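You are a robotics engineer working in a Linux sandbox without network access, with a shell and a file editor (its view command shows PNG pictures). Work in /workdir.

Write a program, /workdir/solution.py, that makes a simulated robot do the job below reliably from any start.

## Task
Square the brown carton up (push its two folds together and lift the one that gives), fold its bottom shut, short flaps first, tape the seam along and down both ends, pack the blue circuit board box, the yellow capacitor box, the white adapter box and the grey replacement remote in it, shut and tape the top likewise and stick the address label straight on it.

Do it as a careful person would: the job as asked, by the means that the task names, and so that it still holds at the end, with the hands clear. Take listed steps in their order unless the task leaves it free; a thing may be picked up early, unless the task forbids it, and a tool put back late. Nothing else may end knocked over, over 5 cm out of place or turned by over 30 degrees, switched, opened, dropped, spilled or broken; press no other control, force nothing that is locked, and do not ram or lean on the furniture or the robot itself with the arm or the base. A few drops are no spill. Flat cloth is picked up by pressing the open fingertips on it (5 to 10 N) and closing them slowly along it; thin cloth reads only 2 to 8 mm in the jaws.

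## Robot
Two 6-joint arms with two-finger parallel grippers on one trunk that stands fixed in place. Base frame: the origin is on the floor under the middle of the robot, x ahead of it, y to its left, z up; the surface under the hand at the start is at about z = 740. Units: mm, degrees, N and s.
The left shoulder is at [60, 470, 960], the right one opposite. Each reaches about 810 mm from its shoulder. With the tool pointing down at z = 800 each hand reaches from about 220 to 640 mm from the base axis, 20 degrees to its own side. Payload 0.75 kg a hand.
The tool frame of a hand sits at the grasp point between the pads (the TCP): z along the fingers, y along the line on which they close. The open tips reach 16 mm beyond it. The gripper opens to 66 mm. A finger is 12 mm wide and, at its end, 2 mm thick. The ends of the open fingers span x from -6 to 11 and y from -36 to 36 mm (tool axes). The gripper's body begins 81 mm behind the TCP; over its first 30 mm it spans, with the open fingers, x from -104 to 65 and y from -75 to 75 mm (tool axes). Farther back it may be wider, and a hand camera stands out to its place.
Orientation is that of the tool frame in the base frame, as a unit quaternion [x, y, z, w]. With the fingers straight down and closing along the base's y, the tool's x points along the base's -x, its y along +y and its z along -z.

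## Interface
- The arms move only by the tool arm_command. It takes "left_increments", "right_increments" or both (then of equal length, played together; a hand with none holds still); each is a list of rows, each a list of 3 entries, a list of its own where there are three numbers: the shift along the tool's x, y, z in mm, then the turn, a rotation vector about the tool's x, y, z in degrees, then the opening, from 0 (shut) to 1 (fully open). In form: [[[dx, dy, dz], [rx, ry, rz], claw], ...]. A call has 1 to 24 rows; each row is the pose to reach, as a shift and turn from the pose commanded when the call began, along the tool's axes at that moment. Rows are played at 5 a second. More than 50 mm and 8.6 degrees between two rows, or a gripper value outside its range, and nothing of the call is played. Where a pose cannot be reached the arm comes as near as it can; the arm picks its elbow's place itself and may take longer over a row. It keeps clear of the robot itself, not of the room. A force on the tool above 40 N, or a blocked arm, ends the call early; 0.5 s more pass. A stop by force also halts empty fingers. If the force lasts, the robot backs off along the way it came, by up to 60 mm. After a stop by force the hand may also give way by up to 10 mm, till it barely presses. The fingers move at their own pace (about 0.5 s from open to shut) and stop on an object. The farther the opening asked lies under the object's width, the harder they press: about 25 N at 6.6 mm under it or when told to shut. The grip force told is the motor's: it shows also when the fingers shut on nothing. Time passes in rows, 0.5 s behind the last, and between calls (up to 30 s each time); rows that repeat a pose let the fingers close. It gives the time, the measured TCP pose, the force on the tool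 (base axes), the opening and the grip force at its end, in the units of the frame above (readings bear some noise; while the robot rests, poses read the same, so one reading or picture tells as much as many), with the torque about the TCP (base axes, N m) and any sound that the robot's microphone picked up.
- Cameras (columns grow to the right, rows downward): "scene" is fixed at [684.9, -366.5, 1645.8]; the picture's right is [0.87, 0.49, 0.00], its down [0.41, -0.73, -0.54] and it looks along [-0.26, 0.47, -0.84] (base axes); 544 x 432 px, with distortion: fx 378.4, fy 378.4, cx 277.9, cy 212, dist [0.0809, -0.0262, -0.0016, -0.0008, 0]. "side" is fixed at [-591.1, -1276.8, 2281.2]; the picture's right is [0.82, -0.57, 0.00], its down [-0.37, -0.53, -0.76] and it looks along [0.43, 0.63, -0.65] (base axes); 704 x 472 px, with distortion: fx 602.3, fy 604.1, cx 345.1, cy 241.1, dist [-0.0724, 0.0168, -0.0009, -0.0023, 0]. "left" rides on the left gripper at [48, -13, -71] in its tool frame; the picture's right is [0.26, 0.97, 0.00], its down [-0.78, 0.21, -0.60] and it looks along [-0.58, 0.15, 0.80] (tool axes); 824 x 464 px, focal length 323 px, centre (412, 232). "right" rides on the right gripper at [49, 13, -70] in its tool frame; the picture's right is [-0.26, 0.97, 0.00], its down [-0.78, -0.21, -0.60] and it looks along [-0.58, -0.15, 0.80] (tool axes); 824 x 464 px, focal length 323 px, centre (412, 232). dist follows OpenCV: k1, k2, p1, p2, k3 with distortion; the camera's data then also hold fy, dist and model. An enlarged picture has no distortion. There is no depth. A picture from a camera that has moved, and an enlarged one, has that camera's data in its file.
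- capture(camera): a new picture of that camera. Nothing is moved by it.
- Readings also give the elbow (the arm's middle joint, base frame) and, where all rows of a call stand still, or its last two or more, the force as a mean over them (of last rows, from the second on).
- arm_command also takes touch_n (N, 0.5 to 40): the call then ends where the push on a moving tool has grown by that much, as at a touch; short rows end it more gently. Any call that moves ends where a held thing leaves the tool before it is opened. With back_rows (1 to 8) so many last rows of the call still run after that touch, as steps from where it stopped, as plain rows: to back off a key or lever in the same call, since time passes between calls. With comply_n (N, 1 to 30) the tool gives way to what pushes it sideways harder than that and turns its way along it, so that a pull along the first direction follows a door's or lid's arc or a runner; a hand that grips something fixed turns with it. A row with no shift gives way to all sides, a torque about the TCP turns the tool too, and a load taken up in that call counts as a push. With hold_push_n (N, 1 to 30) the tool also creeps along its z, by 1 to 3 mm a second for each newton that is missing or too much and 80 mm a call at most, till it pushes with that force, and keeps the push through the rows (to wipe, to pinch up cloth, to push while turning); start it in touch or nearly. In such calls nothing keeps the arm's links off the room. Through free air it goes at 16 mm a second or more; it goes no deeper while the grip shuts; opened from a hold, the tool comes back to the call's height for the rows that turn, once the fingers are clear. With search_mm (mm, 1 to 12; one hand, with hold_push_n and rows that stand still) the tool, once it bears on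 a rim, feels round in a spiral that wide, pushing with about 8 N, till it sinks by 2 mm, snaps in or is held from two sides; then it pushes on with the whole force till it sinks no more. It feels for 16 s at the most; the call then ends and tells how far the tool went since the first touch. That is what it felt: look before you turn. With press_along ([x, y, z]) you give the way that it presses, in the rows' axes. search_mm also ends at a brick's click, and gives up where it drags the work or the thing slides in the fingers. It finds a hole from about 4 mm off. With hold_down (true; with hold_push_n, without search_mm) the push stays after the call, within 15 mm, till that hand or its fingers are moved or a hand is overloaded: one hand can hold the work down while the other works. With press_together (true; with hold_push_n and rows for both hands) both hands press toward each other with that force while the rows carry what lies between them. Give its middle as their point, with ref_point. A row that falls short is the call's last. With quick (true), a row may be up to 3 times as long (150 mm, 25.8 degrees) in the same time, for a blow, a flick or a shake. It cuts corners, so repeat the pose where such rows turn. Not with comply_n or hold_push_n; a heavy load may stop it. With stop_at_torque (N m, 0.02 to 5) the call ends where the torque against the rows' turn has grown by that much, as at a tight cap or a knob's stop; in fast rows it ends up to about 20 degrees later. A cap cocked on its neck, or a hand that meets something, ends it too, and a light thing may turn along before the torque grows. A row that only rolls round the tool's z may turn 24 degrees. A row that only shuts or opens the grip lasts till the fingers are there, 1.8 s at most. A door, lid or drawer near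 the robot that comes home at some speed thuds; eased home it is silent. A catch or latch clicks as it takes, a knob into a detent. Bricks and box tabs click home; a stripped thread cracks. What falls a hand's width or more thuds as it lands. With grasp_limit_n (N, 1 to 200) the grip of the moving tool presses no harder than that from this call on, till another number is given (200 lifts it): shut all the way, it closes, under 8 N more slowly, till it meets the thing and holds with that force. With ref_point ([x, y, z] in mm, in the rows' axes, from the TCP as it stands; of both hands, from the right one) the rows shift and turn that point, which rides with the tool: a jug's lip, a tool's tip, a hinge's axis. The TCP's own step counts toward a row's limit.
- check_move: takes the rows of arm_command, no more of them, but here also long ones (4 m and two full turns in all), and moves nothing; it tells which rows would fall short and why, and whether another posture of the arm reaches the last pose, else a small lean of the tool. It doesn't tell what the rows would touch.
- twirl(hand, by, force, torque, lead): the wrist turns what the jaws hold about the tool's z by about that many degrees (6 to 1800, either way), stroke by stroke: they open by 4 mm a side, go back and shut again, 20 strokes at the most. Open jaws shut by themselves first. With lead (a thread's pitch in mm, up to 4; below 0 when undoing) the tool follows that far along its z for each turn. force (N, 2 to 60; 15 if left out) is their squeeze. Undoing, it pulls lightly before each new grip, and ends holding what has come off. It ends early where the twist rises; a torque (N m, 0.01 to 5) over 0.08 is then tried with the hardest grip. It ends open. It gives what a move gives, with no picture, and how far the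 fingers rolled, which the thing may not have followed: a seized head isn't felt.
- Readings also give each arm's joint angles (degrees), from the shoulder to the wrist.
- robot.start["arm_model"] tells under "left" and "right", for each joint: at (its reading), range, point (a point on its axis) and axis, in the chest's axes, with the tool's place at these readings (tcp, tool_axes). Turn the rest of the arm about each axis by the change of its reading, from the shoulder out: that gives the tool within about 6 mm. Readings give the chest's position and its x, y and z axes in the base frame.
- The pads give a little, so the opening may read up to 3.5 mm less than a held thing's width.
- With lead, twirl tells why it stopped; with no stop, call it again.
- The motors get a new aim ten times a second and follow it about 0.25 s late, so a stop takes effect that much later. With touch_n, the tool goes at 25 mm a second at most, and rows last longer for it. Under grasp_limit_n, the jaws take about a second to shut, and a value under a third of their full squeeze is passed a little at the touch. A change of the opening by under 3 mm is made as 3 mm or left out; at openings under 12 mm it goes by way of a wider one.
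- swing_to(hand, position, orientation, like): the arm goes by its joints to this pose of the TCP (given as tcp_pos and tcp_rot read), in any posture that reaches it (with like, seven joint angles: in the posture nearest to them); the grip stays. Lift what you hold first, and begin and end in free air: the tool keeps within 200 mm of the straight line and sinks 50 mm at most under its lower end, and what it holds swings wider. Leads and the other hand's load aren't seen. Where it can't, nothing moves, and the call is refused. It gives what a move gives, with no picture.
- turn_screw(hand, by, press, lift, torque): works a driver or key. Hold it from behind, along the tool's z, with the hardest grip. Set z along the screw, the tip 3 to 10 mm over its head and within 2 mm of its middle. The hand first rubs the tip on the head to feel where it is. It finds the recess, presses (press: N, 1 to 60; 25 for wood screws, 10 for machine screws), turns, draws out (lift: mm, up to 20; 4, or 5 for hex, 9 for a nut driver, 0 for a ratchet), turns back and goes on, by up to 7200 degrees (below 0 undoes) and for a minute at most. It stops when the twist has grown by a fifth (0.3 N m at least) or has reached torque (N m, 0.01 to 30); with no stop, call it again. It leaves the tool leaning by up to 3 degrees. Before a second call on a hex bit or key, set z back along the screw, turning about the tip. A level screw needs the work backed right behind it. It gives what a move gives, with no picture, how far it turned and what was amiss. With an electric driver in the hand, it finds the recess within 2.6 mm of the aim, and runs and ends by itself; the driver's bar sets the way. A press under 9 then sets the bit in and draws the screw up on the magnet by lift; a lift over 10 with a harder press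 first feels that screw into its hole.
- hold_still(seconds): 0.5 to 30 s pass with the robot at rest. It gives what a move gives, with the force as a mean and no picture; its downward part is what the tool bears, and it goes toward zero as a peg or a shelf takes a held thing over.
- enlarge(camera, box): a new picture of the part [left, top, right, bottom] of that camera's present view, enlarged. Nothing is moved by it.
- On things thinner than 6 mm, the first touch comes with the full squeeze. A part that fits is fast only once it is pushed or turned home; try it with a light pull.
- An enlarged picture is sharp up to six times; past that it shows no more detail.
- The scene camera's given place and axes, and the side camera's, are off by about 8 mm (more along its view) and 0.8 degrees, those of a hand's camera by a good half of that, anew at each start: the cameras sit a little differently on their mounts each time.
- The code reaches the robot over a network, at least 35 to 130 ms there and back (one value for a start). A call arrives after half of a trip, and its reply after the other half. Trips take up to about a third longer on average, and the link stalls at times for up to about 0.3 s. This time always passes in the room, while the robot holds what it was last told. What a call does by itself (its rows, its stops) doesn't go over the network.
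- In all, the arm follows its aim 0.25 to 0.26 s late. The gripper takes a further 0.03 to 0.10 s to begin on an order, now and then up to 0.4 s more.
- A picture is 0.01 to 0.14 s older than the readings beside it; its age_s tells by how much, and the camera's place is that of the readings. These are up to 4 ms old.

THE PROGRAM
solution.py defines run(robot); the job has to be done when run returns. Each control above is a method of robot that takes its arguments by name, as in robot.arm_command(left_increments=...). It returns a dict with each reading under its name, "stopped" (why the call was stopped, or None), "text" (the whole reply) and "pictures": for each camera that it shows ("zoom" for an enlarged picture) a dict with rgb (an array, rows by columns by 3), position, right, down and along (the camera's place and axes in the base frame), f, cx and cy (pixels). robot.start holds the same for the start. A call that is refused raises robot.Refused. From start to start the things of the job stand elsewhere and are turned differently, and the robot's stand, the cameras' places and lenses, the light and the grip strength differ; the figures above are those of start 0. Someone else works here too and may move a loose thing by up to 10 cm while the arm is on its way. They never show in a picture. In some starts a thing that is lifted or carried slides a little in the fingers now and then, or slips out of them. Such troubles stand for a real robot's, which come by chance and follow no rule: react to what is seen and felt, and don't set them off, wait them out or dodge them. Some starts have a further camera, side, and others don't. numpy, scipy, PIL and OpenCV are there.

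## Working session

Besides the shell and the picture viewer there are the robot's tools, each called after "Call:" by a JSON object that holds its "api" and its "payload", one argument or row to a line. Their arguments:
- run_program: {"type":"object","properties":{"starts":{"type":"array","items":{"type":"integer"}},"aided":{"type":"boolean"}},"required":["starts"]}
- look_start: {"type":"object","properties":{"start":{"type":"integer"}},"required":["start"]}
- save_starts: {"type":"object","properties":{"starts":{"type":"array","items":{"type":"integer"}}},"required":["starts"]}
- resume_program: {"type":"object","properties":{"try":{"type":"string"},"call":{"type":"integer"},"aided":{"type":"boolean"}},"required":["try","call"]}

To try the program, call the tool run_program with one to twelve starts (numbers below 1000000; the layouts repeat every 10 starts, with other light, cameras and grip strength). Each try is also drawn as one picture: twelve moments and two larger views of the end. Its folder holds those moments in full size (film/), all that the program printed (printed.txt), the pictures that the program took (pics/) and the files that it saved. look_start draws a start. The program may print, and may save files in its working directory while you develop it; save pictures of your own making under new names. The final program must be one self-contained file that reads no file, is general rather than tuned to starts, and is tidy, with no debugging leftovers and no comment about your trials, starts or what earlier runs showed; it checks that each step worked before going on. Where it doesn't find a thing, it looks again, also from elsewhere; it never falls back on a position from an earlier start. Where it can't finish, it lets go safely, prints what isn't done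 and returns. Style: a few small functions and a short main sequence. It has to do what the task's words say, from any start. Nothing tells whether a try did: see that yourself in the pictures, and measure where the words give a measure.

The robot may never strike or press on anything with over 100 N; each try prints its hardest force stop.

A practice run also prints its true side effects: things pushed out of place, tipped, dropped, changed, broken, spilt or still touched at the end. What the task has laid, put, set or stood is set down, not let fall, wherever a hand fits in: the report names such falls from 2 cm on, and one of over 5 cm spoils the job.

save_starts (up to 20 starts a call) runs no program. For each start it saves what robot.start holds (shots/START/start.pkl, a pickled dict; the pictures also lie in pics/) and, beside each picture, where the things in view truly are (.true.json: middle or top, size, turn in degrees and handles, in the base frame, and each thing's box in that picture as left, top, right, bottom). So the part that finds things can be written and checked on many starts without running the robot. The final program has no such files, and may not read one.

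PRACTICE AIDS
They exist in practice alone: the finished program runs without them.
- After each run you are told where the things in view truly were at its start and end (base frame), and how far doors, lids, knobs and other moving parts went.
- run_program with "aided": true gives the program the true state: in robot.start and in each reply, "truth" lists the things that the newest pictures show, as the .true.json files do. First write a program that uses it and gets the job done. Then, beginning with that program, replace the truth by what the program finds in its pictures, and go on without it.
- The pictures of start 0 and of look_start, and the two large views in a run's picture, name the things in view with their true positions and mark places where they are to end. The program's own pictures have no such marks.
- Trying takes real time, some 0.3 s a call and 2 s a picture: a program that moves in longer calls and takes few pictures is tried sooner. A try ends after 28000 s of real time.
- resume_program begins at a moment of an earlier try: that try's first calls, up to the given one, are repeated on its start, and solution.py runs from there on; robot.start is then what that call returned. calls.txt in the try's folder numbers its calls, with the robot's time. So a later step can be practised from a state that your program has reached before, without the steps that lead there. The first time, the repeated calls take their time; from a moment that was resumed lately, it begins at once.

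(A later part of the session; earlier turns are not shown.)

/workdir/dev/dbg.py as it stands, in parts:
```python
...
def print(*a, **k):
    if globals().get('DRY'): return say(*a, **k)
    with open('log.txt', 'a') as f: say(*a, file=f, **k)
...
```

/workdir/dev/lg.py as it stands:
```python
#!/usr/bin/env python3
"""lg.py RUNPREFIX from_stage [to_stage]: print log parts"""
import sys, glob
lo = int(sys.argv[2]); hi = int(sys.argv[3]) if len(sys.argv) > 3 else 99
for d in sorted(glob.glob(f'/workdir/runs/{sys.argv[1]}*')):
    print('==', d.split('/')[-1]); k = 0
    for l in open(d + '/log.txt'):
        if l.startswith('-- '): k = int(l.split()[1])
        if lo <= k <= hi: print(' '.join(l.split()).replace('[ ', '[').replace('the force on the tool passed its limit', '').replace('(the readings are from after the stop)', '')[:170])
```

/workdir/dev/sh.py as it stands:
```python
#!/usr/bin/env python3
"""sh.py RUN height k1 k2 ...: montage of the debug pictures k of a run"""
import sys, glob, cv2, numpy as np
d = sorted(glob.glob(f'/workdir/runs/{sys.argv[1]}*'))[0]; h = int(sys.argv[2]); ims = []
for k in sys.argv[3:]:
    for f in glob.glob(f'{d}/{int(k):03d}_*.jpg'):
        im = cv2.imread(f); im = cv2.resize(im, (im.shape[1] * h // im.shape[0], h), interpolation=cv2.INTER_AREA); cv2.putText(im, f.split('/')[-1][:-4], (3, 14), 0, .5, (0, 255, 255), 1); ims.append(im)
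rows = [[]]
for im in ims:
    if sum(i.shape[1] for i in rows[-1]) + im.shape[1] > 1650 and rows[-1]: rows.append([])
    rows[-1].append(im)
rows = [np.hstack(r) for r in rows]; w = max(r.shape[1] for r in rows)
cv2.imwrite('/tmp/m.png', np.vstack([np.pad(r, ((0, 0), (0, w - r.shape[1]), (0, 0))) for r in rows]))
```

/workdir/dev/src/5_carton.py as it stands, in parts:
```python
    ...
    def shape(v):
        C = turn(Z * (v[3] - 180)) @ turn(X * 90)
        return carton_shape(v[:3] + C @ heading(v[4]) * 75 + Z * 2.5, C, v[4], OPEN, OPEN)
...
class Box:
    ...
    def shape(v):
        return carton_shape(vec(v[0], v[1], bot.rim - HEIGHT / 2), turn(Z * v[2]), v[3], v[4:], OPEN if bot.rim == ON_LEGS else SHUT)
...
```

```bash
cd /workdir/dev; ./lg.py 072_start26 0 4 | cut -c1-170 | grep -v 'held\|lift\|push'; for s in 20 22 23 24 25 27 28 29; do ./lg.py 072_start$s 6 6 | grep -m1 ' both ' | cut -c1-150; done; ./sh.py 072_start26 400 29 30 33 27
```

```text
== 072_start26
-- 0 calibrate
calibration 21270 0.28 2246 5218
-- 1 clear_gun_away
1 152s gun [518.9 -125.3 801.7 -11.3] q0.88 2 | red ta[512 -128 769]y-13.0t0
2 184s gun [520.9 -121.5 795.2 -11.9] q0.93 2 | red ta[512 -128 769]y-13.0t0
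5 207s laid l:e[-3 1 8]F[0 1 0]w66 red ta[14 -181 862]y20.0t0 w2
6 211s gun [20.2 -180.4 890.7 20.7] q0.90 1 | red ta[14 -181 862]y20.0t0
-- 2 level_bench
7 223s lying [525.1 228.9 739.6 85.5 2.2] q0.97 3 | c[522 225 742]y-95t0 w2
-- 3 open_carton
8 223s lying [524.7 228.9 739.7 85.3 2.9] q0.97 3 | c[522 225 742]y-95t0 w2
9 223s lying [525.1 230.5 739.9 85.5 2.2] q0.97 3 | c[522 225 742]y-95t0 w2
10 254s lying [440.6 129.4 740.5 89.5 2.4] q0.96 3 | c[437 127 742]y-91t0 w2
13 286s up l:e[0 0 3]F[1 8 9]w53 r:e[1 6 15]F[-6 -10 5]w52 c[438 133 745]y-92t2 w89
14 301s lying [439.9 135.1 739.4 89.4 28.8] q0.97 3 | c[438 134 742]y-91t0 w28
-- 4 square_carton
15 301s lying [439.9 135.2 739.3 89.8 28.8] q0.97 3 | c[438 134 742]y-91t0 w28
16 335s 88 l:e[-2 -9 2]F[1 1 2]w53 r:e[-11 5 -8]F[-8 -8 0]w66 c[433 15 743]y-92t1 w97
17 337s 90 l:e[-2 -8 2]F[0 2 2]w53 r:e[-11 8 0]F[1 -1 17]w66 c[433 15 742]y-92t0 w100
18 343s 135 l:e[3 1 -1]F[1 0 -4]w53 r:e[0 -5 3]F[-10 -13 20]w65 c[443 23 742]y-92t0 w135
19 438s lying [448.9 33.4 740.4 86.8 88.9] q0.94 3 | c[444 28 742]y-92t0 w92
29 646s both l:e[0 1 -1]F[4 -3 14]w0 r:e[-1 0 -3]F[1 0 12]w0 c[368 -138 866]y-22t90 bb90 fb90 w88 rb93 lb90
29 635s both l:e[-1 0 -1]F[3 -2 14]w0 r:e[-2 1 -3]F[2 1 12]w0 c[355 -134 866]y-21t90 fb90 bb90 w88 rb93 lb90
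29 654s both l:e[0 1 -2]F[3 -4 15]w0 r:e[-3 0 -2]F[0 -2 14]w0 c[358 -146 866]y-20t90 bb90 fb90 w89 rb93 lb91
29 653s both l:e[-1 0 -1]F[3 -4 16]w0 r:e[-4 -1 -3]F[-1 0 11]w0 c[354 -131 866]y-22t90 fb90 bb90 w89 lb90 rb93
29 630s both l:e[0 1 0]F[2 -1 15]w0 r:e[-2 2 -1]F[4 0 12]w0 c[359 -132 866]y-23t90 fb90 bb90 w87 lb90 rb92
29 653s both l:e[1 0 -1]F[3 -3 14]w0 r:e[-5 3 -1]F[0 0 15]w0 c[366 -129 866]y-22t90 fb90 bb90 w88 lb90 rb93
30 677s both l:e[-1 0 -1]F[3 -3 13]w0 r:e[-3 3 -1]F[1 0 14]w0 c[371 -136 866]y-22t90 bb90 fb90 rb93 w89 lb90
29 649s both l:e[0 2 -3]F[3 -2 12]w0 r:e[-2 1 -3]F[2 1 12]w0 c[358 -142 866]y-23t90 bb90 fb90 w89 rb92 lb90
```

View /tmp/m.png

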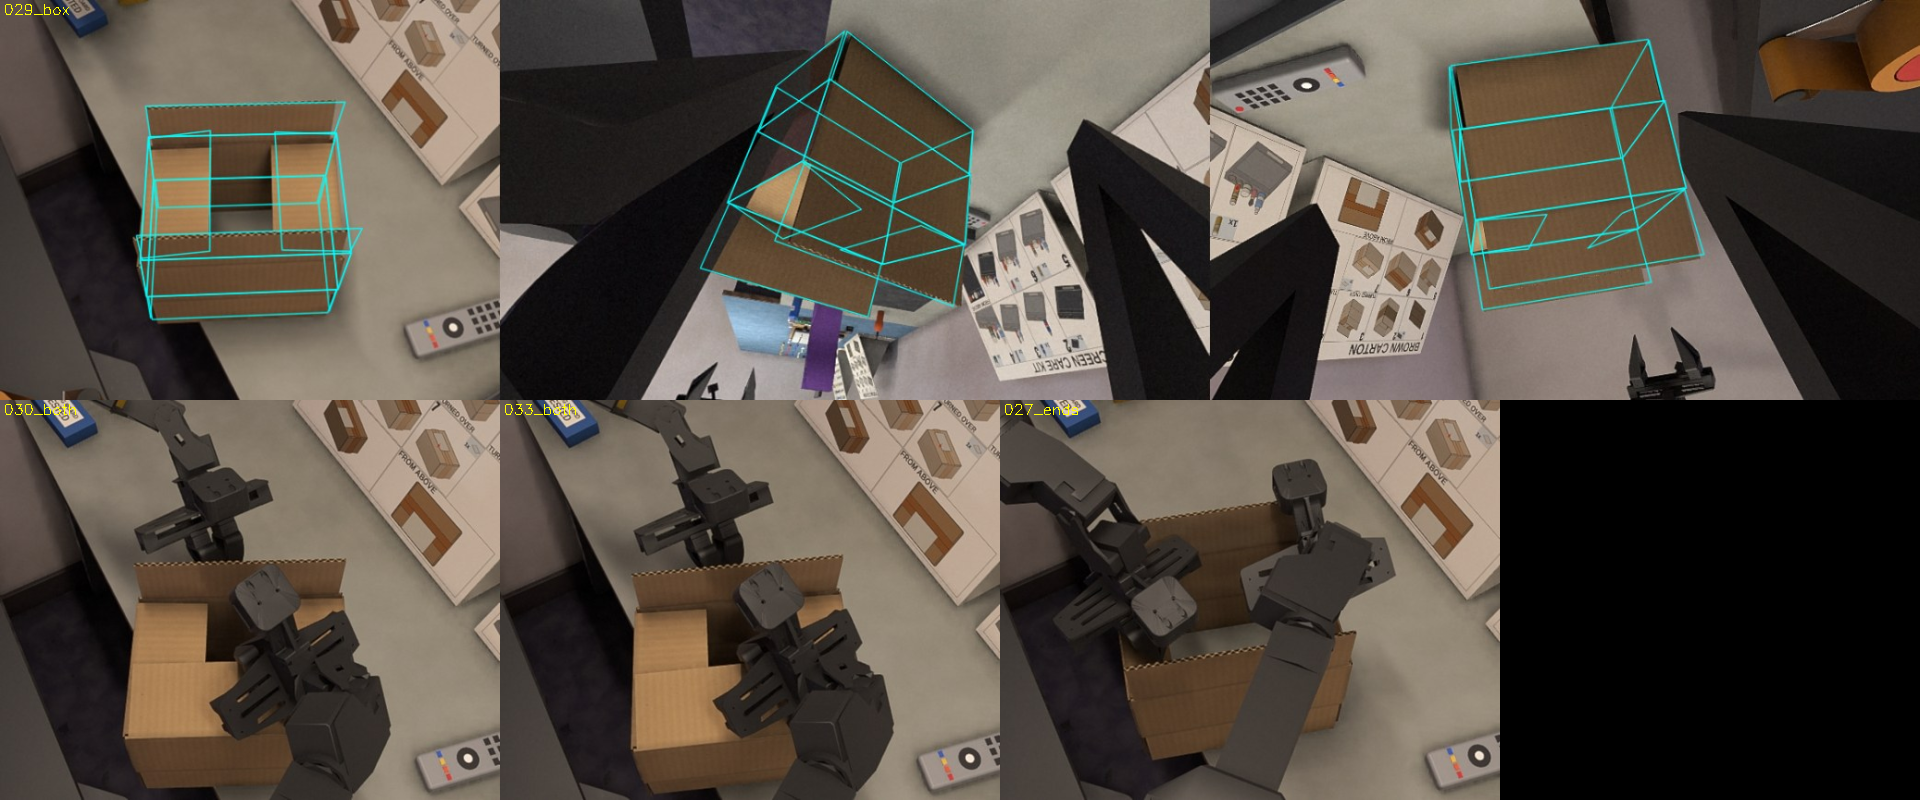

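```bash
cd /workdir/dev; for s in ../runs/07[12]*; do echo -n "$(basename $s) $(grep -m1 '^calibration' $s/log.txt | cut -d' ' -f2-) | "; awk '/^-- 6/{f=1} f&&/ box /{print; exit}' $s/log.txt | cut -d' ' -f7-13; done; for s in 20 22 23 24 25 27 28 29; do echo "== $s"; ./lg.py 072_start$s 0 16 | awk '/^--/{if(name)printf "%s:%d ", name, n; name=$2; n=0; next} /RAISE|STOP|WITHDRAW|TXT.*reach/{x=x "\n   [" name "] " substr($0,1,140)} {n++} END{print name ":" n x}'; done
```

```text
071_start10 19673 0.18 2660 4731 |  91.1   7.2  
071_start11 12987 0.16 1372 4055 |  91.5   3.6  
071_start12 13720 0.17 2227 3429 |  91.    2.2 
071_start13 13257 0.19 1640 3319 |  91.6   5.7  -0.4
071_start14 16423 0.17 2151 3963 |  89.6   7.2  
071_start15 18659 0.15 2775 5000 |  90.3   1.4  -0.6
071_start16 15896 0.18 2303 3825 |  89.6   6.3  
071_start17 18194 0.15 2368 5192 |  90.9   5.8  -3.1
071_start18 13469 0.15 1898 3423 |  90.8   0.  
071_start19 12978 0.17 1786 3298 | -25.3  90.2  -0.7  
072_start20 20110 0.21 2880 4045 |  91.3   1.9  
072_start21 11089 0.17 1044 3180 | 072_start22 14054 0.19 1814 3667 |  92.6   5.7  -0.9
072_start23 16465 0.16 2893 4057 | -25.1  92.    2.1
072_start24 15616 0.15 1904 4251 |  90.    9. 
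072_start25 9930 0.13 1036 3673 |   92.3   6.1 
072_start26 21270 0.28 2246 5218 |  89.7   7.8  -2.5
072_start27 17482 0.14 1880 5524 |  90.2   0.1  
072_start28 13464 0.15 1891 4012 |   92.1   1.9 
072_start29 17805 0.18 2088 4800 |  90.3   1.  
== 20
1:7 2:1 3:7 4:6 5:6 6:30 7:2 8:5 9:2 10:7 11:7 12:7 13:7 14:34 15:7 16:8
   [1] TXT 204.9 right hand out of reach, approached as far as the arm can: row 13 (row 13: the arm would meet the robot's body; short by 6.0 mm an
   [4] STOP 331.6 stopped in row 4 (right hand):  at 42 N ; the commande
== 22
1:6 2:1 3:7 4:5 5:6 6:31 7:2 8:5 9:2 10:7 11:7 12:7 13:7 14:35 15:7 16:8
== 23
1:6 2:1 3:7 4:5 5:6 6:31 7:2 8:5 9:2 10:7 11:7 12:7 13:7 14:67 15:7 16:8
   [14] RAISE the tape is not seen all along the seam and down both ends ['_run_module_as_main', '_run_code', 'shut_and_tape']
   [14] WITHDRAW 1764.0
== 24
1:6 2:1 3:7 4:5 5:6 6:31 7:2 8:5 9:2 10:7 11:8 12:7 13:7 14:35 15:7 16:8
== 25
1:6 2:1 3:7 4:5 5:6 6:31 7:2 8:5 9:2 10:7 11:7 12:9 13:7 14:35 15:7 16:8
== 27
1:6 2:1 3:7 4:5 5:6 6:31 7:2 8:5 9:2 10:7 11:7 12:7 13:7 14:35 15:7 16:8
== 28
1:6 2:1 3:7 4:5 5:6 6:32 7:3 8:5 9:2 10:7 11:7 12:20 13:7 14:69 15:7 16:8
   [12] STOP 1295.7 stopped in row 9 (left hand):  at 48 N ; the commanded
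   [12] RAISE stopped in row 9 (left hand):  at 48 N  ['pack', 'pick', 'travel', 'go', 'move']
   [12] WITHDRAW 1295.7
   [14] TXT 1817.1 right hand out of reach, approached as far as the arm can: row 13 (row 13: the arm would meet the robot's body; short by 4.0 mm a
   [14] RAISE the tape is not seen all along the seam and down both ends ['_run_module_as_main', '_run_code', 'shut_and_tape']
   [14] WITHDRAW 1861.8
   [14] TXT 2004.1 right hand out of reach, approached as far as the arm can: row 13 (row 13: the arm would meet the robot's body; short by 5.0 mm a
== 29
1:6 2:1 3:7 4:5 5:6 6:30 7:2 8:5 9:2 10:7 11:7 12:7 13:7 14:35 15:7 16:8
```

```bash
cd /workdir/dev; ./lg.py 072_start23 14 14 | cut -c1-150 | sed -n 11,38p;  ./lg.py 072_start28 14 14 | cut -c1-150 | sed -n 12,40p; ./lg.py 072_start28 12 12 | cut -c1-150 | head -14
```

```text
98 1586s box [401.9 -52.8 -24.9 91.7 83.7 85.9 51.4 52.4] q0.94 3 | c[364 -123 792]y155t90 bt51 ft51 lt88 w89 rt88 bb90 fb90 lb90
99 1604s straddle l:e[1 7 -4]F[-2 0 22]w45 c[364 -123 792]y155t90 rt90 w89 bt90 ft90 rb90 bb90 fb90 lt90
100 1614s gun [21.4 -183.8 889.4 18. ] q0.93 2 |
101 1624s lift l:e[1 7 -5]F[-1 1 22]w45 ROLLER[-151 -218 17] lean81 tilt83 yaw125 c[364 -124 792]y155t90 rt90 w89 red ta[18 -185 884]y18.0t7 bt90 ft90
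102 1634s held [-192.8 32.7 -3.5 -1. 4.8 -0.3] q0.97 1 | red ta[325 -371 1042]y-115.0t55
103 1639s held [-194.2 32.9 -2.6 -0.7 6. 0.1] q0.98 1 | red ta[543 -124 989]y-11.0t94
104 1642s near l:e[1 7 -5]F[-1 2 21]w45 r:e[1 -1 0]F[-3 -3 -4]w22 ROLLER[142 2 -56] lean12 tilt-1 yaw-2 c[364 -124 792]y155t90 rt90 w89 bt90 ft90 rb90
105 1648s far l:e[1 7 -5]F[0 2 21]w45 r:e[-3 7 8]F[12 6 1]w24 ROLLER[118 9 1] lean22 tilt-1 yaw1 c[364 -124 792]y155t90 rt90 w89 bt90 ft90 rb90 bb90 f
106 1655s along l:e[2 7 -5]F[0 2 22]w45 r:e[0 -1 -3]F[6 6 6]w24 ROLLER[56 -12 8] lean31 tilt4 yaw3 c[364 -124 792]y155t90 rt90 w89 bt90 ft90 rb90 bb90
107 1655s held [-197.3 33.3 -4.9 -2.6 6.9 8.9] q0.97 1 | red ta[417 -70 1004]y-28.0t86
TXT 1663.9 heard: snap
108 1679s held [-198.9 31.9 -6.7 -1.9 6.9 -0.1] q0.96 1 | red ta[196 33 983]y-27.0t91
109 1683s edge l:e[0 3 1]F[-3 4 19]w0 r:e[0 0 -3]F[-3 12 -6]w22 ROLLER[-128 -7 -15] lean57 tilt0 yaw-3 c[364 -124 792]y155t90 bt90 w89 lt90 ft90 rt90 
110 1685s touch l:e[0 3 0]F[-2 3 19]w0 r:e[-6 2 -4]F[-5 13 -6]w22 ROLLER[-128 -3 -24] lean55 tilt-1 yaw-3 c[364 -124 792]y155t90 bt90 w89 lt90 ft90 rt
111 1686s press l:e[0 3 1]F[-1 1 17]w0 r:e[-1 0 1]F[-4 -7 -3]w25 ROLLER[-129 -8 -27] lean52 tilt-5 yaw-9 c[364 -124 792]y155t90 bt90 w89 lt90 ft90 rt9
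112 1688s down l:e[0 3 1]F[-2 2 18]w0 r:e[-1 1 2]F[-6 3 0]w25 ROLLER[-129 -6 -54] lean52 tilt-6 yaw-10 c[364 -124 792]y155t90 bt90 w89 lt90 ft90 rt90 
TXT 1694.1 heard: snap, rip, snap
113 1696s cut l:e[0 3 1]F[-2 3 18]w0 r:e[-1 1 6]F[-2 11 -1]w25 ROLLER[-148 -4 -49] lean12 tilt1 yaw-12 c[364 -124 792]y155t90 bt90 w89 lt90 ft90 rt90 
114 1712s held [-207.3 33. -6.9 -1.7 8.5 -0.3] q0.98 1 | red ta[24 -176 963]y21.0t9
115 1718s laid l:e[1 -1 8]F[3 -2 -2]w0 c[364 -123 792]y155t90 bt90 red ta[15 -182 861]y20.0t0 lt90 ft90 w89 rt90 bb90 lb90
116 1723s gun [18.9 -180.4 889. 20.3] q0.96 2 | red ta[15 -182 862]y20.0t0
117 1740s box [401.9 -52.3 -25.6 91.9 98.4 92.2 98.9 93.7] q0.94 3 | c[364 -123 792]y155t90 bt90 w89 rt90 ft90 lt90 fb90
tape [0.7 1. 1.3 20.6]
118 1740s tape [0.] q0.00 1 |
tape [11.9 13.3 15.4 18. ]
119 1747s tape [0.] q0.00 1 |
tape [11.1 11.4 11.7 12.2]
120 1753s tape [0.] q0.00 1 |
110 1704s straddle l:e[4 7 -4]F[-3 2 26]w45 c[380 -124 792]y156t90 rt90 w89 bt90 ft90 rb90 bb90 fb90 lt90
111 1714s gun [22.4 -183.1 894.5 19. ] q0.93 2 | red ta[26 -183 862]y19.0t0
112 1724s lift l:e[4 7 -4]F[-2 1 24]w45 ROLLER[-161 -216 28] lean85 tilt86 yaw118 c[380 -124 792]y156t90 rt90 w89 red ta[26 -183 888]y18.0t4 bt90 ft90
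113 1733s held [-192.3 32.8 -3.3 -1. 4.8 -0.3] q0.97 1 | red ta[332 -368 1049]y-113.0t54
114 1738s held [-192.6 32.9 -1.8 -0.5 6. 0.1] q0.98 1 | red ta[556 -119 994]y-15.0t93
115 1741s near l:e[4 7 -4]F[-1 3 24]w45 r:e[0 -2 -1]F[-9 -5 -6]w22 ROLLER[141 0 -57] lean13 tilt-1 yaw-2 c[380 -124 792]y156t90 rt90 w89 bt90 ft90 rb9
116 1748s far l:e[3 7 -4]F[-3 2 25]w45 r:e[1 0 -5]F[13 4 -5]w23 ROLLER[124 -1 -13] lean22 tilt-0 yaw-0 c[380 -124 792]y156t90 rt90 w89 bt90 ft90 rb90 
117 1755s along l:e[4 7 -4]F[0 2 22]w45 r:e[-1 -5 -7]F[4 3 8]w26 ROLLER[68 -30 9] lean35 tilt11 yaw8 c[380 -124 792]y156t90 rt90 w89 bt90 ft90 rb90 bb
118 1755s held [-198.1 32.4 -3.4 -5.7 6.7 11.8] q0.96 1 | red ta[432 -74 1001]y-31.0t79
TXT 1763.5 heard: snap
119 1778s held [-200.5 32. -5.7 -3.8 5.5 0.3] q0.96 1 | red ta[208 23 969]y-29.0t91
120 1783s edge l:e[7 3 1]F[0 0 16]w0 r:e[1 -1 -3]F[1 1 -10]w22 ROLLER[-131 -2 -18] lean57 tilt-3 yaw-4 c[380 -124 792]y156t90 bt90 w89 lt90 ft90 rt90 
121 1784s touch l:e[7 3 1]F[-1 1 16]w0 r:e[-5 2 -2]F[-5 11 -7]w22 ROLLER[-128 0 -21] lean56 tilt-3 yaw-3 c[380 -124 792]y156t90 bt90 w89 lt90 ft90 rt9
122 1786s press l:e[7 3 1]F[0 -1 17]w0 r:e[-3 1 2]F[-5 -6 -3]w23 ROLLER[-128 1 -22] lean54 tilt-4 yaw-4 c[380 -124 792]y156t90 bt90 w89 lt90 ft90 rt90
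123 1788s down l:e[7 3 1]F[0 0 16]w0 r:e[-3 2 3]F[-7 0 -1]w23 ROLLER[-127 1 -47] lean55 tilt-4 yaw-4 c[380 -124 792]y156t90 bt90 w89 lt90 ft90 rt90 bb
TXT 1793.4 heard: snap
124 1796s cut l:e[7 3 1]F[0 -1 15]w0 r:e[-4 3 4]F[-2 11 -5]w23 ROLLER[-145 2 -50] lean15 tilt-1 yaw-6 c[380 -124 792]y156t90 bt90 w89 lt90 ft90 rt90 b
125 1811s held [-207.8 33.5 -5.3 -3.3 6.9 -0.4] q0.97 1 | red ta[33 -176 959]y21.0t9
TXT 1817.1 right hand out of reach, approached as far as the arm can: row 13 (row 13: the arm would meet the robot's body; short by 4.0 mm an
126 1817s laid l:e[8 -1 11]F[3 -2 -3]w0 c[380 -124 792]y156t90 bt90 red ta[21 -181 861]y20.0t0 lt90 ft90 w89 rt90 bb90 lb90
127 1821s gun [16.5 -180.4 894.1 20.2] q0.86 2 | red ta[21 -181 862]y20.0t0
128 1839s box [407.2 -53.1 -24.2 91.8 92.6 90.2 95. 91.8] q0.94 3 | c[380 -124 792]y156t90 bt90 w89 rt90 ft90 lt90 fb90
tape [0.6 1. 1.3 17.2]
129 1839s tape [0.] q0.00 1 |
tape [10.2 12. 15. 17.5]
130 1846s tape [0.] q0.00 1 |
tape [10.6 10.7 11. 11.5]
131 1851s tape [0.] q0.00 1 |
RAISE the tape is not seen all along the seam and down both ends ['_run_module_as_main', '_run_code', 'shut_and_tape']
== 072_start28
-- 12 pack
78 1236s box [385.6 27.2 -20.6 91.6 -35.2 -37.2 -43.2 -42. ] q0.86 3 | c[364 -47 792]y160t90 lb90 w89 fb90 bb90 lt-34 rb90 bt-46 ft-48 rt-34
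79 1243s white box_r200 [510.5 413.9 771.2 119.5] q0.53 1 | white [513 410 757]y-62.0t0
80 1251s white box_r110 [508.7 410. 772.5 297.6] q0.76 1 | white [513 410 757]y-62.0t0
81 1255s white box_r110 [508.5 410.2 773. 297.2] q0.64 1 | white [513 410 757]y-62.0t0
82 1263s grasp l:e[0 -2 -1]F[-1 0 2]w0 c[364 -47 792]y160t90 white [465 327 757]y-60.0t0 bt-46 bb90 rb90
83 1273s white box_r200 [652.7 487.2 774.2 344.5] q0.49 1 | white [465 327 757]y-60.0t0
84 1279s white box_r110 [701.4 506.6 773.9 165.6] q0.49 1 | white [465 327 757]y-60.0t0
85 1286s white box_r200 [340.8 660.7 773.9 57.5] q0.45 1 | white [465 327 757]y-60.0t0
STOP 1295.7 stopped in row 9 (left hand):  at 48 N ; the commanded
RAISE stopped in row 9 (left hand):  at 48 N  ['pack', 'pick', 'travel', 'go', 'move']
pack: stopped in row 9 (left hand):  at 48 N 
WITHDRAW 1295.7
```

```bash
cd /workdir/dev; python3 - <<'EOF'
import glob,re
for d in sorted(glob.glob('../runs/07[12]*')):
    L=open(d+'/log.txt').read().split('\n')
    for i,l in enumerate(L):
        if ' along ' in l and 'ft-' not in l and not re.search(r'ft[0-9] ',l):
            far=L[i-1]; held=L[i+1] if 'held' in L[i+1] else L[i+2]
            seam=next((x for x in L[i:] if x.startswith('tape [')),'')
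            g=lambda s:re.search(r'r:(e.*?yaw-?\d+)',s)[1].replace('ROLLER','').replace('lean','l').replace('tilt','t').replace('yaw','y')
            print(d[-2:], 'top' if ' 792]' in l else 'bot', g(far) if ' far ' in far else '', '|', g(l), '|', ' '.join(re.search(r'\[(.*?)\]',held)[1].split()[3:]), '|', seam[5:14])
EOF
./sh.py 072_start23 330 105 106 109 118; cp /tmp/m.png /tmp/m1.png; ./sh.py 072_start28 330 117 129 83 85; python3 -c "
import cv2,numpy as np
a,b=cv2.imread('/tmp/m1.png'),cv2.imread('/tmp/m.png'); w=max(a.shape[1],b.shape[1]); cv2.imwrite('/tmp/m.png',np.vstack([np.pad(r,((0,0),(0,w-r.shape[1]),(0,0))) for r in (a,b)]))"
```

```text
10 bot e[-1  5  8]F[13  6  2]w23 [120   5   1] l21 t-1 y-2 | e[-1  1  1]F[6 6 9]w22 [36  0  7] l26 t-0 y-1 | -0.3 6.4 1.7 | [20.2 21.
10 top e[0 7 7]F[12  5 -1]w23 [115   7   0] l21 t-0 y1 | e[-1  2  3]F[4 4 7]w22 [30 -1  7] l25 t0 y-1 | 0.5 7. 2.3 | [20.4 20.
11 bot e[ 4  0 -5]F[18  6  0]w23 [127   8 -12] l22 t-1 y-1 | e[ 1 -2 -1]F[ 8  6 12]w22 [44  0  7] l28 t-0 y1 | 0.7 6.4 3.5 | [19.5 19.Traceback (most recent call last):
  File "<stdin>", line 9, in <module>
  File "<stdin>", line 8, in <lambda>
TypeError: 'NoneType' object is not subscriptable
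```

View /tmp/m.png

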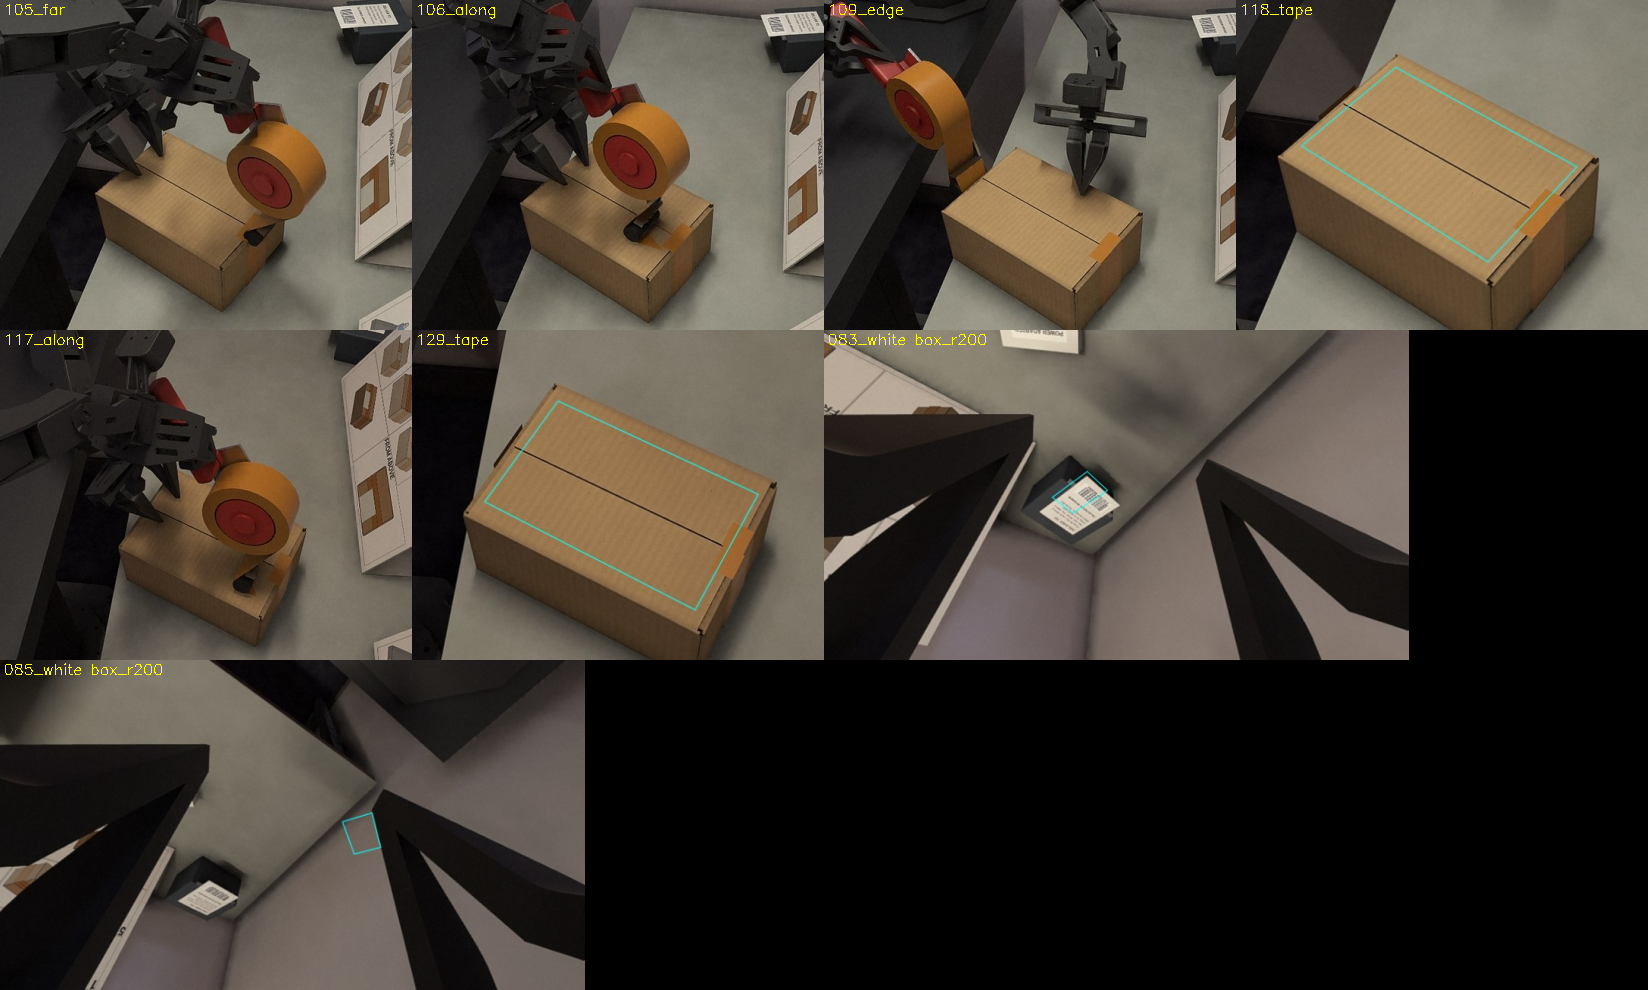

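```bash
cd /workdir/dev; cat > al.py <<'EOF'
import glob,re,sys
for d in sorted(glob.glob(f'../runs/{sys.argv[1]}*')):
    L=open(d+'/log.txt').read().split('\n')
    for i,l in enumerate(L):
        if ' along ' in l and 'ft-' not in l and not re.search(r'ft[0-9] ',l) and not (d[-11:-8]=='071' and ' 792]' in l and d[-2:] not in ('10','12')):
            far=L[i-1]; held=L[i+1] if 'held' in L[i+1] else L[i+2]
            seam=next((x for x in L[i:] if x.startswith('tape [')),'')
            def g(s):
                m=re.search(r'r:(e.*?yaw-?\d+)',s); return re.sub(r' +',' ',m[1]).replace('ROLLER','').replace('lean','l').replace('tilt','t').replace('yaw','y').replace('[ ','[') if m else '?'
            print(d[-2:], 'top' if ' 792]' in l else 'bot', g(far), '|', g(l), '|', ' '.join(re.search(r'\[(.*?)\]',held)[1].split()[3:]), '|', seam[5:14])
EOF
python3 al.py '07[12]'
```

```text
10 bot e[-1 5 8]F[13 6 2]w23 [120 5 1] l21 t-1 y-2 | e[-1 1 1]F[6 6 9]w22 [36 0 7] l26 t-0 y-1 | -0.3 6.4 1.7 | [20.2 21.
10 top e[0 7 7]F[12 5 -1]w23 [115 7 0] l21 t-0 y1 | e[-1 2 3]F[4 4 7]w22 [30 -1 7] l25 t0 y-1 | 0.5 7. 2.3 | [20.4 20.
11 bot e[4 0 -5]F[18 6 0]w23 [127 8 -12] l22 t-1 y-1 | e[1 -2 -1]F[8 6 12]w22 [44 0 7] l28 t-0 y1 | 0.7 6.4 3.5 | [19.5 19.
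  File "/workdir/dev/al.py", line 10, in <module>
    print(d[-2:], 'top' if ' 792]' in l else 'bot', g(far), '|', g(l), '|', ' '.join(re.search(r'\[(.*?)\]',held)[1].split()[3:]), '|', seam[5:14])
                                                                                     ~~~~~~~~~~~~~~~~~~~~~~~~~~~~^^^
TypeError: 'NoneType' object is not subscriptable
```

```bash
cd /workdir/dev; sed -i "s/held=L\[i+1\] if 'held' in L\[i+1\] else L\[i+2\]/held=next(x for x in L[i:] if ' held ' in x)/; s/if ' along ' in l and/if 's along ' in l and/" al.py; python3 al.py '07[12]'
```

```text
10 bot e[-1 5 8]F[13 6 2]w23 [120 5 1] l21 t-1 y-2 | e[-1 1 1]F[6 6 9]w22 [36 0 7] l26 t-0 y-1 | -0.3 6.4 1.7 | [20.2 21.
10 top e[0 7 7]F[12 5 -1]w23 [115 7 0] l21 t-0 y1 | e[-1 2 3]F[4 4 7]w22 [30 -1 7] l25 t0 y-1 | 0.5 7. 2.3 | [20.4 20.
11 bot e[4 0 -5]F[18 6 0]w23 [127 8 -12] l22 t-1 y-1 | e[1 -2 -1]F[8 6 12]w22 [44 0 7] l28 t-0 y1 | 0.7 6.4 3.5 | [19.5 19.
12 bot e[-1 2 -1]F[14 6 0]w24 [127 -4 -9] l22 t2 y1 | e[-2 -3 -1]F[5 2 6]w22 [44 -9 7] l28 t1 y-1 | 0.3 5.2 4.5 | [ 9.2 11.
12 top e[0 3 -1]F[13 6 -3]w24 [123 -4 -8] l22 t2 y2 | e[0 -1 -1]F[4 5 5]w23 [45 -5 6] l29 t0 y-2 | 0.6 5.4 5. | [ 7.   9.
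13 bot e[-1 4 7]F[12 6 2]w23 [122 11 2] l22 t-3 y0 | e[-1 1 1]F[6 7 9]w22 [35 3 6] l26 t-1 y1 | 1. 7.3 2.1 | [16.5 17.
14 bot e[0 2 2]F[13 6 3]w23 [122 1 -2] l22 t-0 y-0 | e[2 -2 -1]F[6 6 8]w22 [46 -4 7] l28 t0 y-2 | -0.1 6.1 3.5 | [20.1 20.
15 bot e[-3 3 7]F[13 4 4]w23 [120 6 3] l23 t-2 y2 | e[-1 -2 0]F[6 6 11]w22 [37 -4 7] l27 t-0 y1 | 1.1 3. 1.9 | [15.  15.
16 bot e[2 2 -2]F[16 7 1]w23 [126 5 -9] l22 t-0 y2 | e[-1 -1 0]F[7 6 9]w22 [37 0 6] l26 t-1 y1 | 0.9 4.7 2.2 | [18.4 18.
17 bot e[0 1 6]F[14 5 4]w23 [119 8 1] l21 t-2 y-1 | e[1 -4 2]F[4 2 9]w22 [36 -2 6] l25 t-0 y1 | 0.4 4.2 1.8 | [ 7.1  9.
18 bot e[1 1 6]F[12 4 4]w23 [124 4 0] l22 t-2 y-3 | e[1 -2 2]F[6 5 9]w22 [42 -2 7] l27 t0 y0 | 0.4 6.4 2.9 | [ 5.6  9.
19 bot e[0 1 0]F[15 5 0]w23 [126 4 -8] l22 t-0 y-2 | e[-1 -2 1]F[5 4 9]w22 [35 -1 6] l26 t0 y-1 | 0.8 4.9 1.9 | [19.8 20.
20 bot e[1 3 4]F[13 6 3]w23 [123 5 -1] l21 t-1 y-3 | e[0 0 0]F[6 6 10]w22 [41 1 7] l26 t0 y-2 | 0.3 7.1 1.8 | [19.7 20.
20 top e[0 6 6]F[12 6 0]w23 [116 7 -1] l21 t-1 y-1 | e[3 -1 1]F[6 5 7]w22 [35 -2 7] l26 t1 y-0 | 0.3 8.1 2.2 | [20.2 20.
22 bot e[-2 4 3]F[13 5 2]w23 [124 6 -3] l22 t-1 y-1 | e[-1 -1 -1]F[5 6 7]w22 [38 -1 6] l26 t0 y0 | -0.5 6.3 2.3 | [15.9 16.
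22 top e[-1 2 1]F[13 5 -1]w24 [121 1 -5] l22 t0 y1 | e[0 -4 -2]F[5 4 6]w22 [41 -4 7] l27 t-0 y1 | 0.1 6.4 3.4 | [14.6 15.
23 bot e[-2 5 4]F[11 4 2]w24 [121 3 -1] l22 t0 y-1 | e[0 -1 0]F[6 4 8]w22 [39 -2 6] l26 t-0 y-2 | -0.1 4.5 2.6 | [20.3 20.
23 top e[-3 7 8]F[12 6 1]w24 [118 9 1] l22 t-1 y1 | e[0 -1 -3]F[6 6 6]w24 [56 -12 8] l31 t4 y3 | -2.6 6.9 8.9 | [ 0.7  1.
23 top e[0 4 3]F[13 6 0]w24 [118 6 -1] l22 t-0 y1 | e[0 0 1]F[6 6 8]w22 [38 -2 7] l27 t-0 y-1 | 0.7 5.7 3.7 | [20.  20.
24 bot e[-3 2 7]F[14 6 4]w23 [120 5 1] l22 t-2 y-3 | e[0 -2 0]F[6 6 9]w22 [37 -2 6] l26 t-0 y-0 | 0.6 6.2 1.9 | [18.1 18.
24 top e[2 2 2]F[14 4 -1]w23 [122 4 -5] l22 t-0 y-0 | e[1 -1 4]F[6 6 10]w22 [37 -2 6] l27 t0 y-1 | 0.7 7. 2.6 | [18.  18.
25 bot e[0 4 5]F[13 5 1]w23 [125 8 -1] l22 t-2 y-3 | e[-1 0 2]F[4 4 8]w22 [38 3 6] l26 t-1 y-3 | -0.4 6.6 1.9 | [20.6 20.
25 top e[0 2 3]F[14 5 0]w23 [121 2 -2] l23 t-0 y1 | e[1 -2 3]F[6 5 7]w22 [37 -1 7] l27 t-0 y-0 | 1.3 6.1 2.3 | [20.7 21.
27 bot e[3 2 1]F[15 5 0]w23 [127 9 -8] l21 t-2 y-2 | e[0 -2 1]F[6 6 9]w23 [51 6 7] l29 t-2 y-0 | 0.3 2.7 5.4 | [20.8 21.
27 top e[1 2 2]F[14 6 -2]w23 [122 9 -7] l22 t-2 y0 | e[1 -1 -2]F[6 6 4]w24 [53 3 6] l31 t-0 y3 | -2.5 0.9 7.8 | [20.9 21.
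28 bot e[-2 2 5]F[11 5 2]w23 [119 5 1] l22 t-2 y-1 | e[-1 -2 -3]F[4 4 7]w23 [51 -4 6] l30 t0 y-1 | 0.4 5.9 6.4 | [16.6 16.
28 top e[1 0 -5]F[13 4 -5]w23 [124 -1 -13] l22 t-0 y-0 | e[-1 -5 -7]F[4 3 8]w26 [68 -30 9] l35 t11 y8 | -5.7 6.7 11.8 | [ 0.6  1.
28 top e[3 0 -2]F[16 5 -3]w23 [125 2 -7] l23 t0 y0 | e[1 -3 1]F[5 4 8]w22 [37 -4 7] l27 t-0 y-0 | 0.6 5.9 3.3 | [15.6 16.
29 bot e[2 3 -3]F[14 5 0]w23 [128 3 -9] l22 t0 y-1 | e[0 -2 -4]F[4 2 5]w23 [55 -10 7] l31 t2 y-0 | -0.7 4.7 7. | [13.  13.
29 top e[0 3 0]F[13 5 -2]w23 [121 3 -2] l23 t-0 y2 | e[0 -2 -2]F[6 5 6]w23 [49 -6 7] l30 t1 y1 | 0.5 7. 6.9 | [13.8 14.
```

```bash
cd /workdir/dev; python3 - <<'EOF'
import cv2,numpy as np,glob
fs=[sorted(glob.glob('../runs/072_start23/*_along.jpg'))[1],sorted(glob.glob('../runs/072_start23/*_along.jpg'))[2],sorted(glob.glob('../runs/072_start28/*_along.jpg'))[1],sorted(glob.glob('../runs/072_start27/*_along.jpg'))[1]]
ims=[cv2.resize(cv2.imread(f)[150:400,200:450],None,fx=2,fy=2,interpolation=cv2.INTER_CUBIC) for f in fs]
cv2.imwrite('/tmp/m.png',np.hstack(ims))
EOF
grep -n 'arm_command' ../runs/072_start23/calls.txt | awk -F'[ :]+' '$0 ~ /16[456][0-9]\./' | cut -c1-120 | head -20
```

```text
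714:714 1640.7 s arm_command
715:715 1641.5 s arm_command
717:717 1647.1 s arm_command
718:718 1647.9 s arm_command
720:720 1653.5 s arm_command
721:721 1655.3 s arm_command
724:724 1658.7 s arm_command
725:725 1663.9 s arm_command
726:726 1667.2 s arm_command
727:727 1668.6 s arm_command
```

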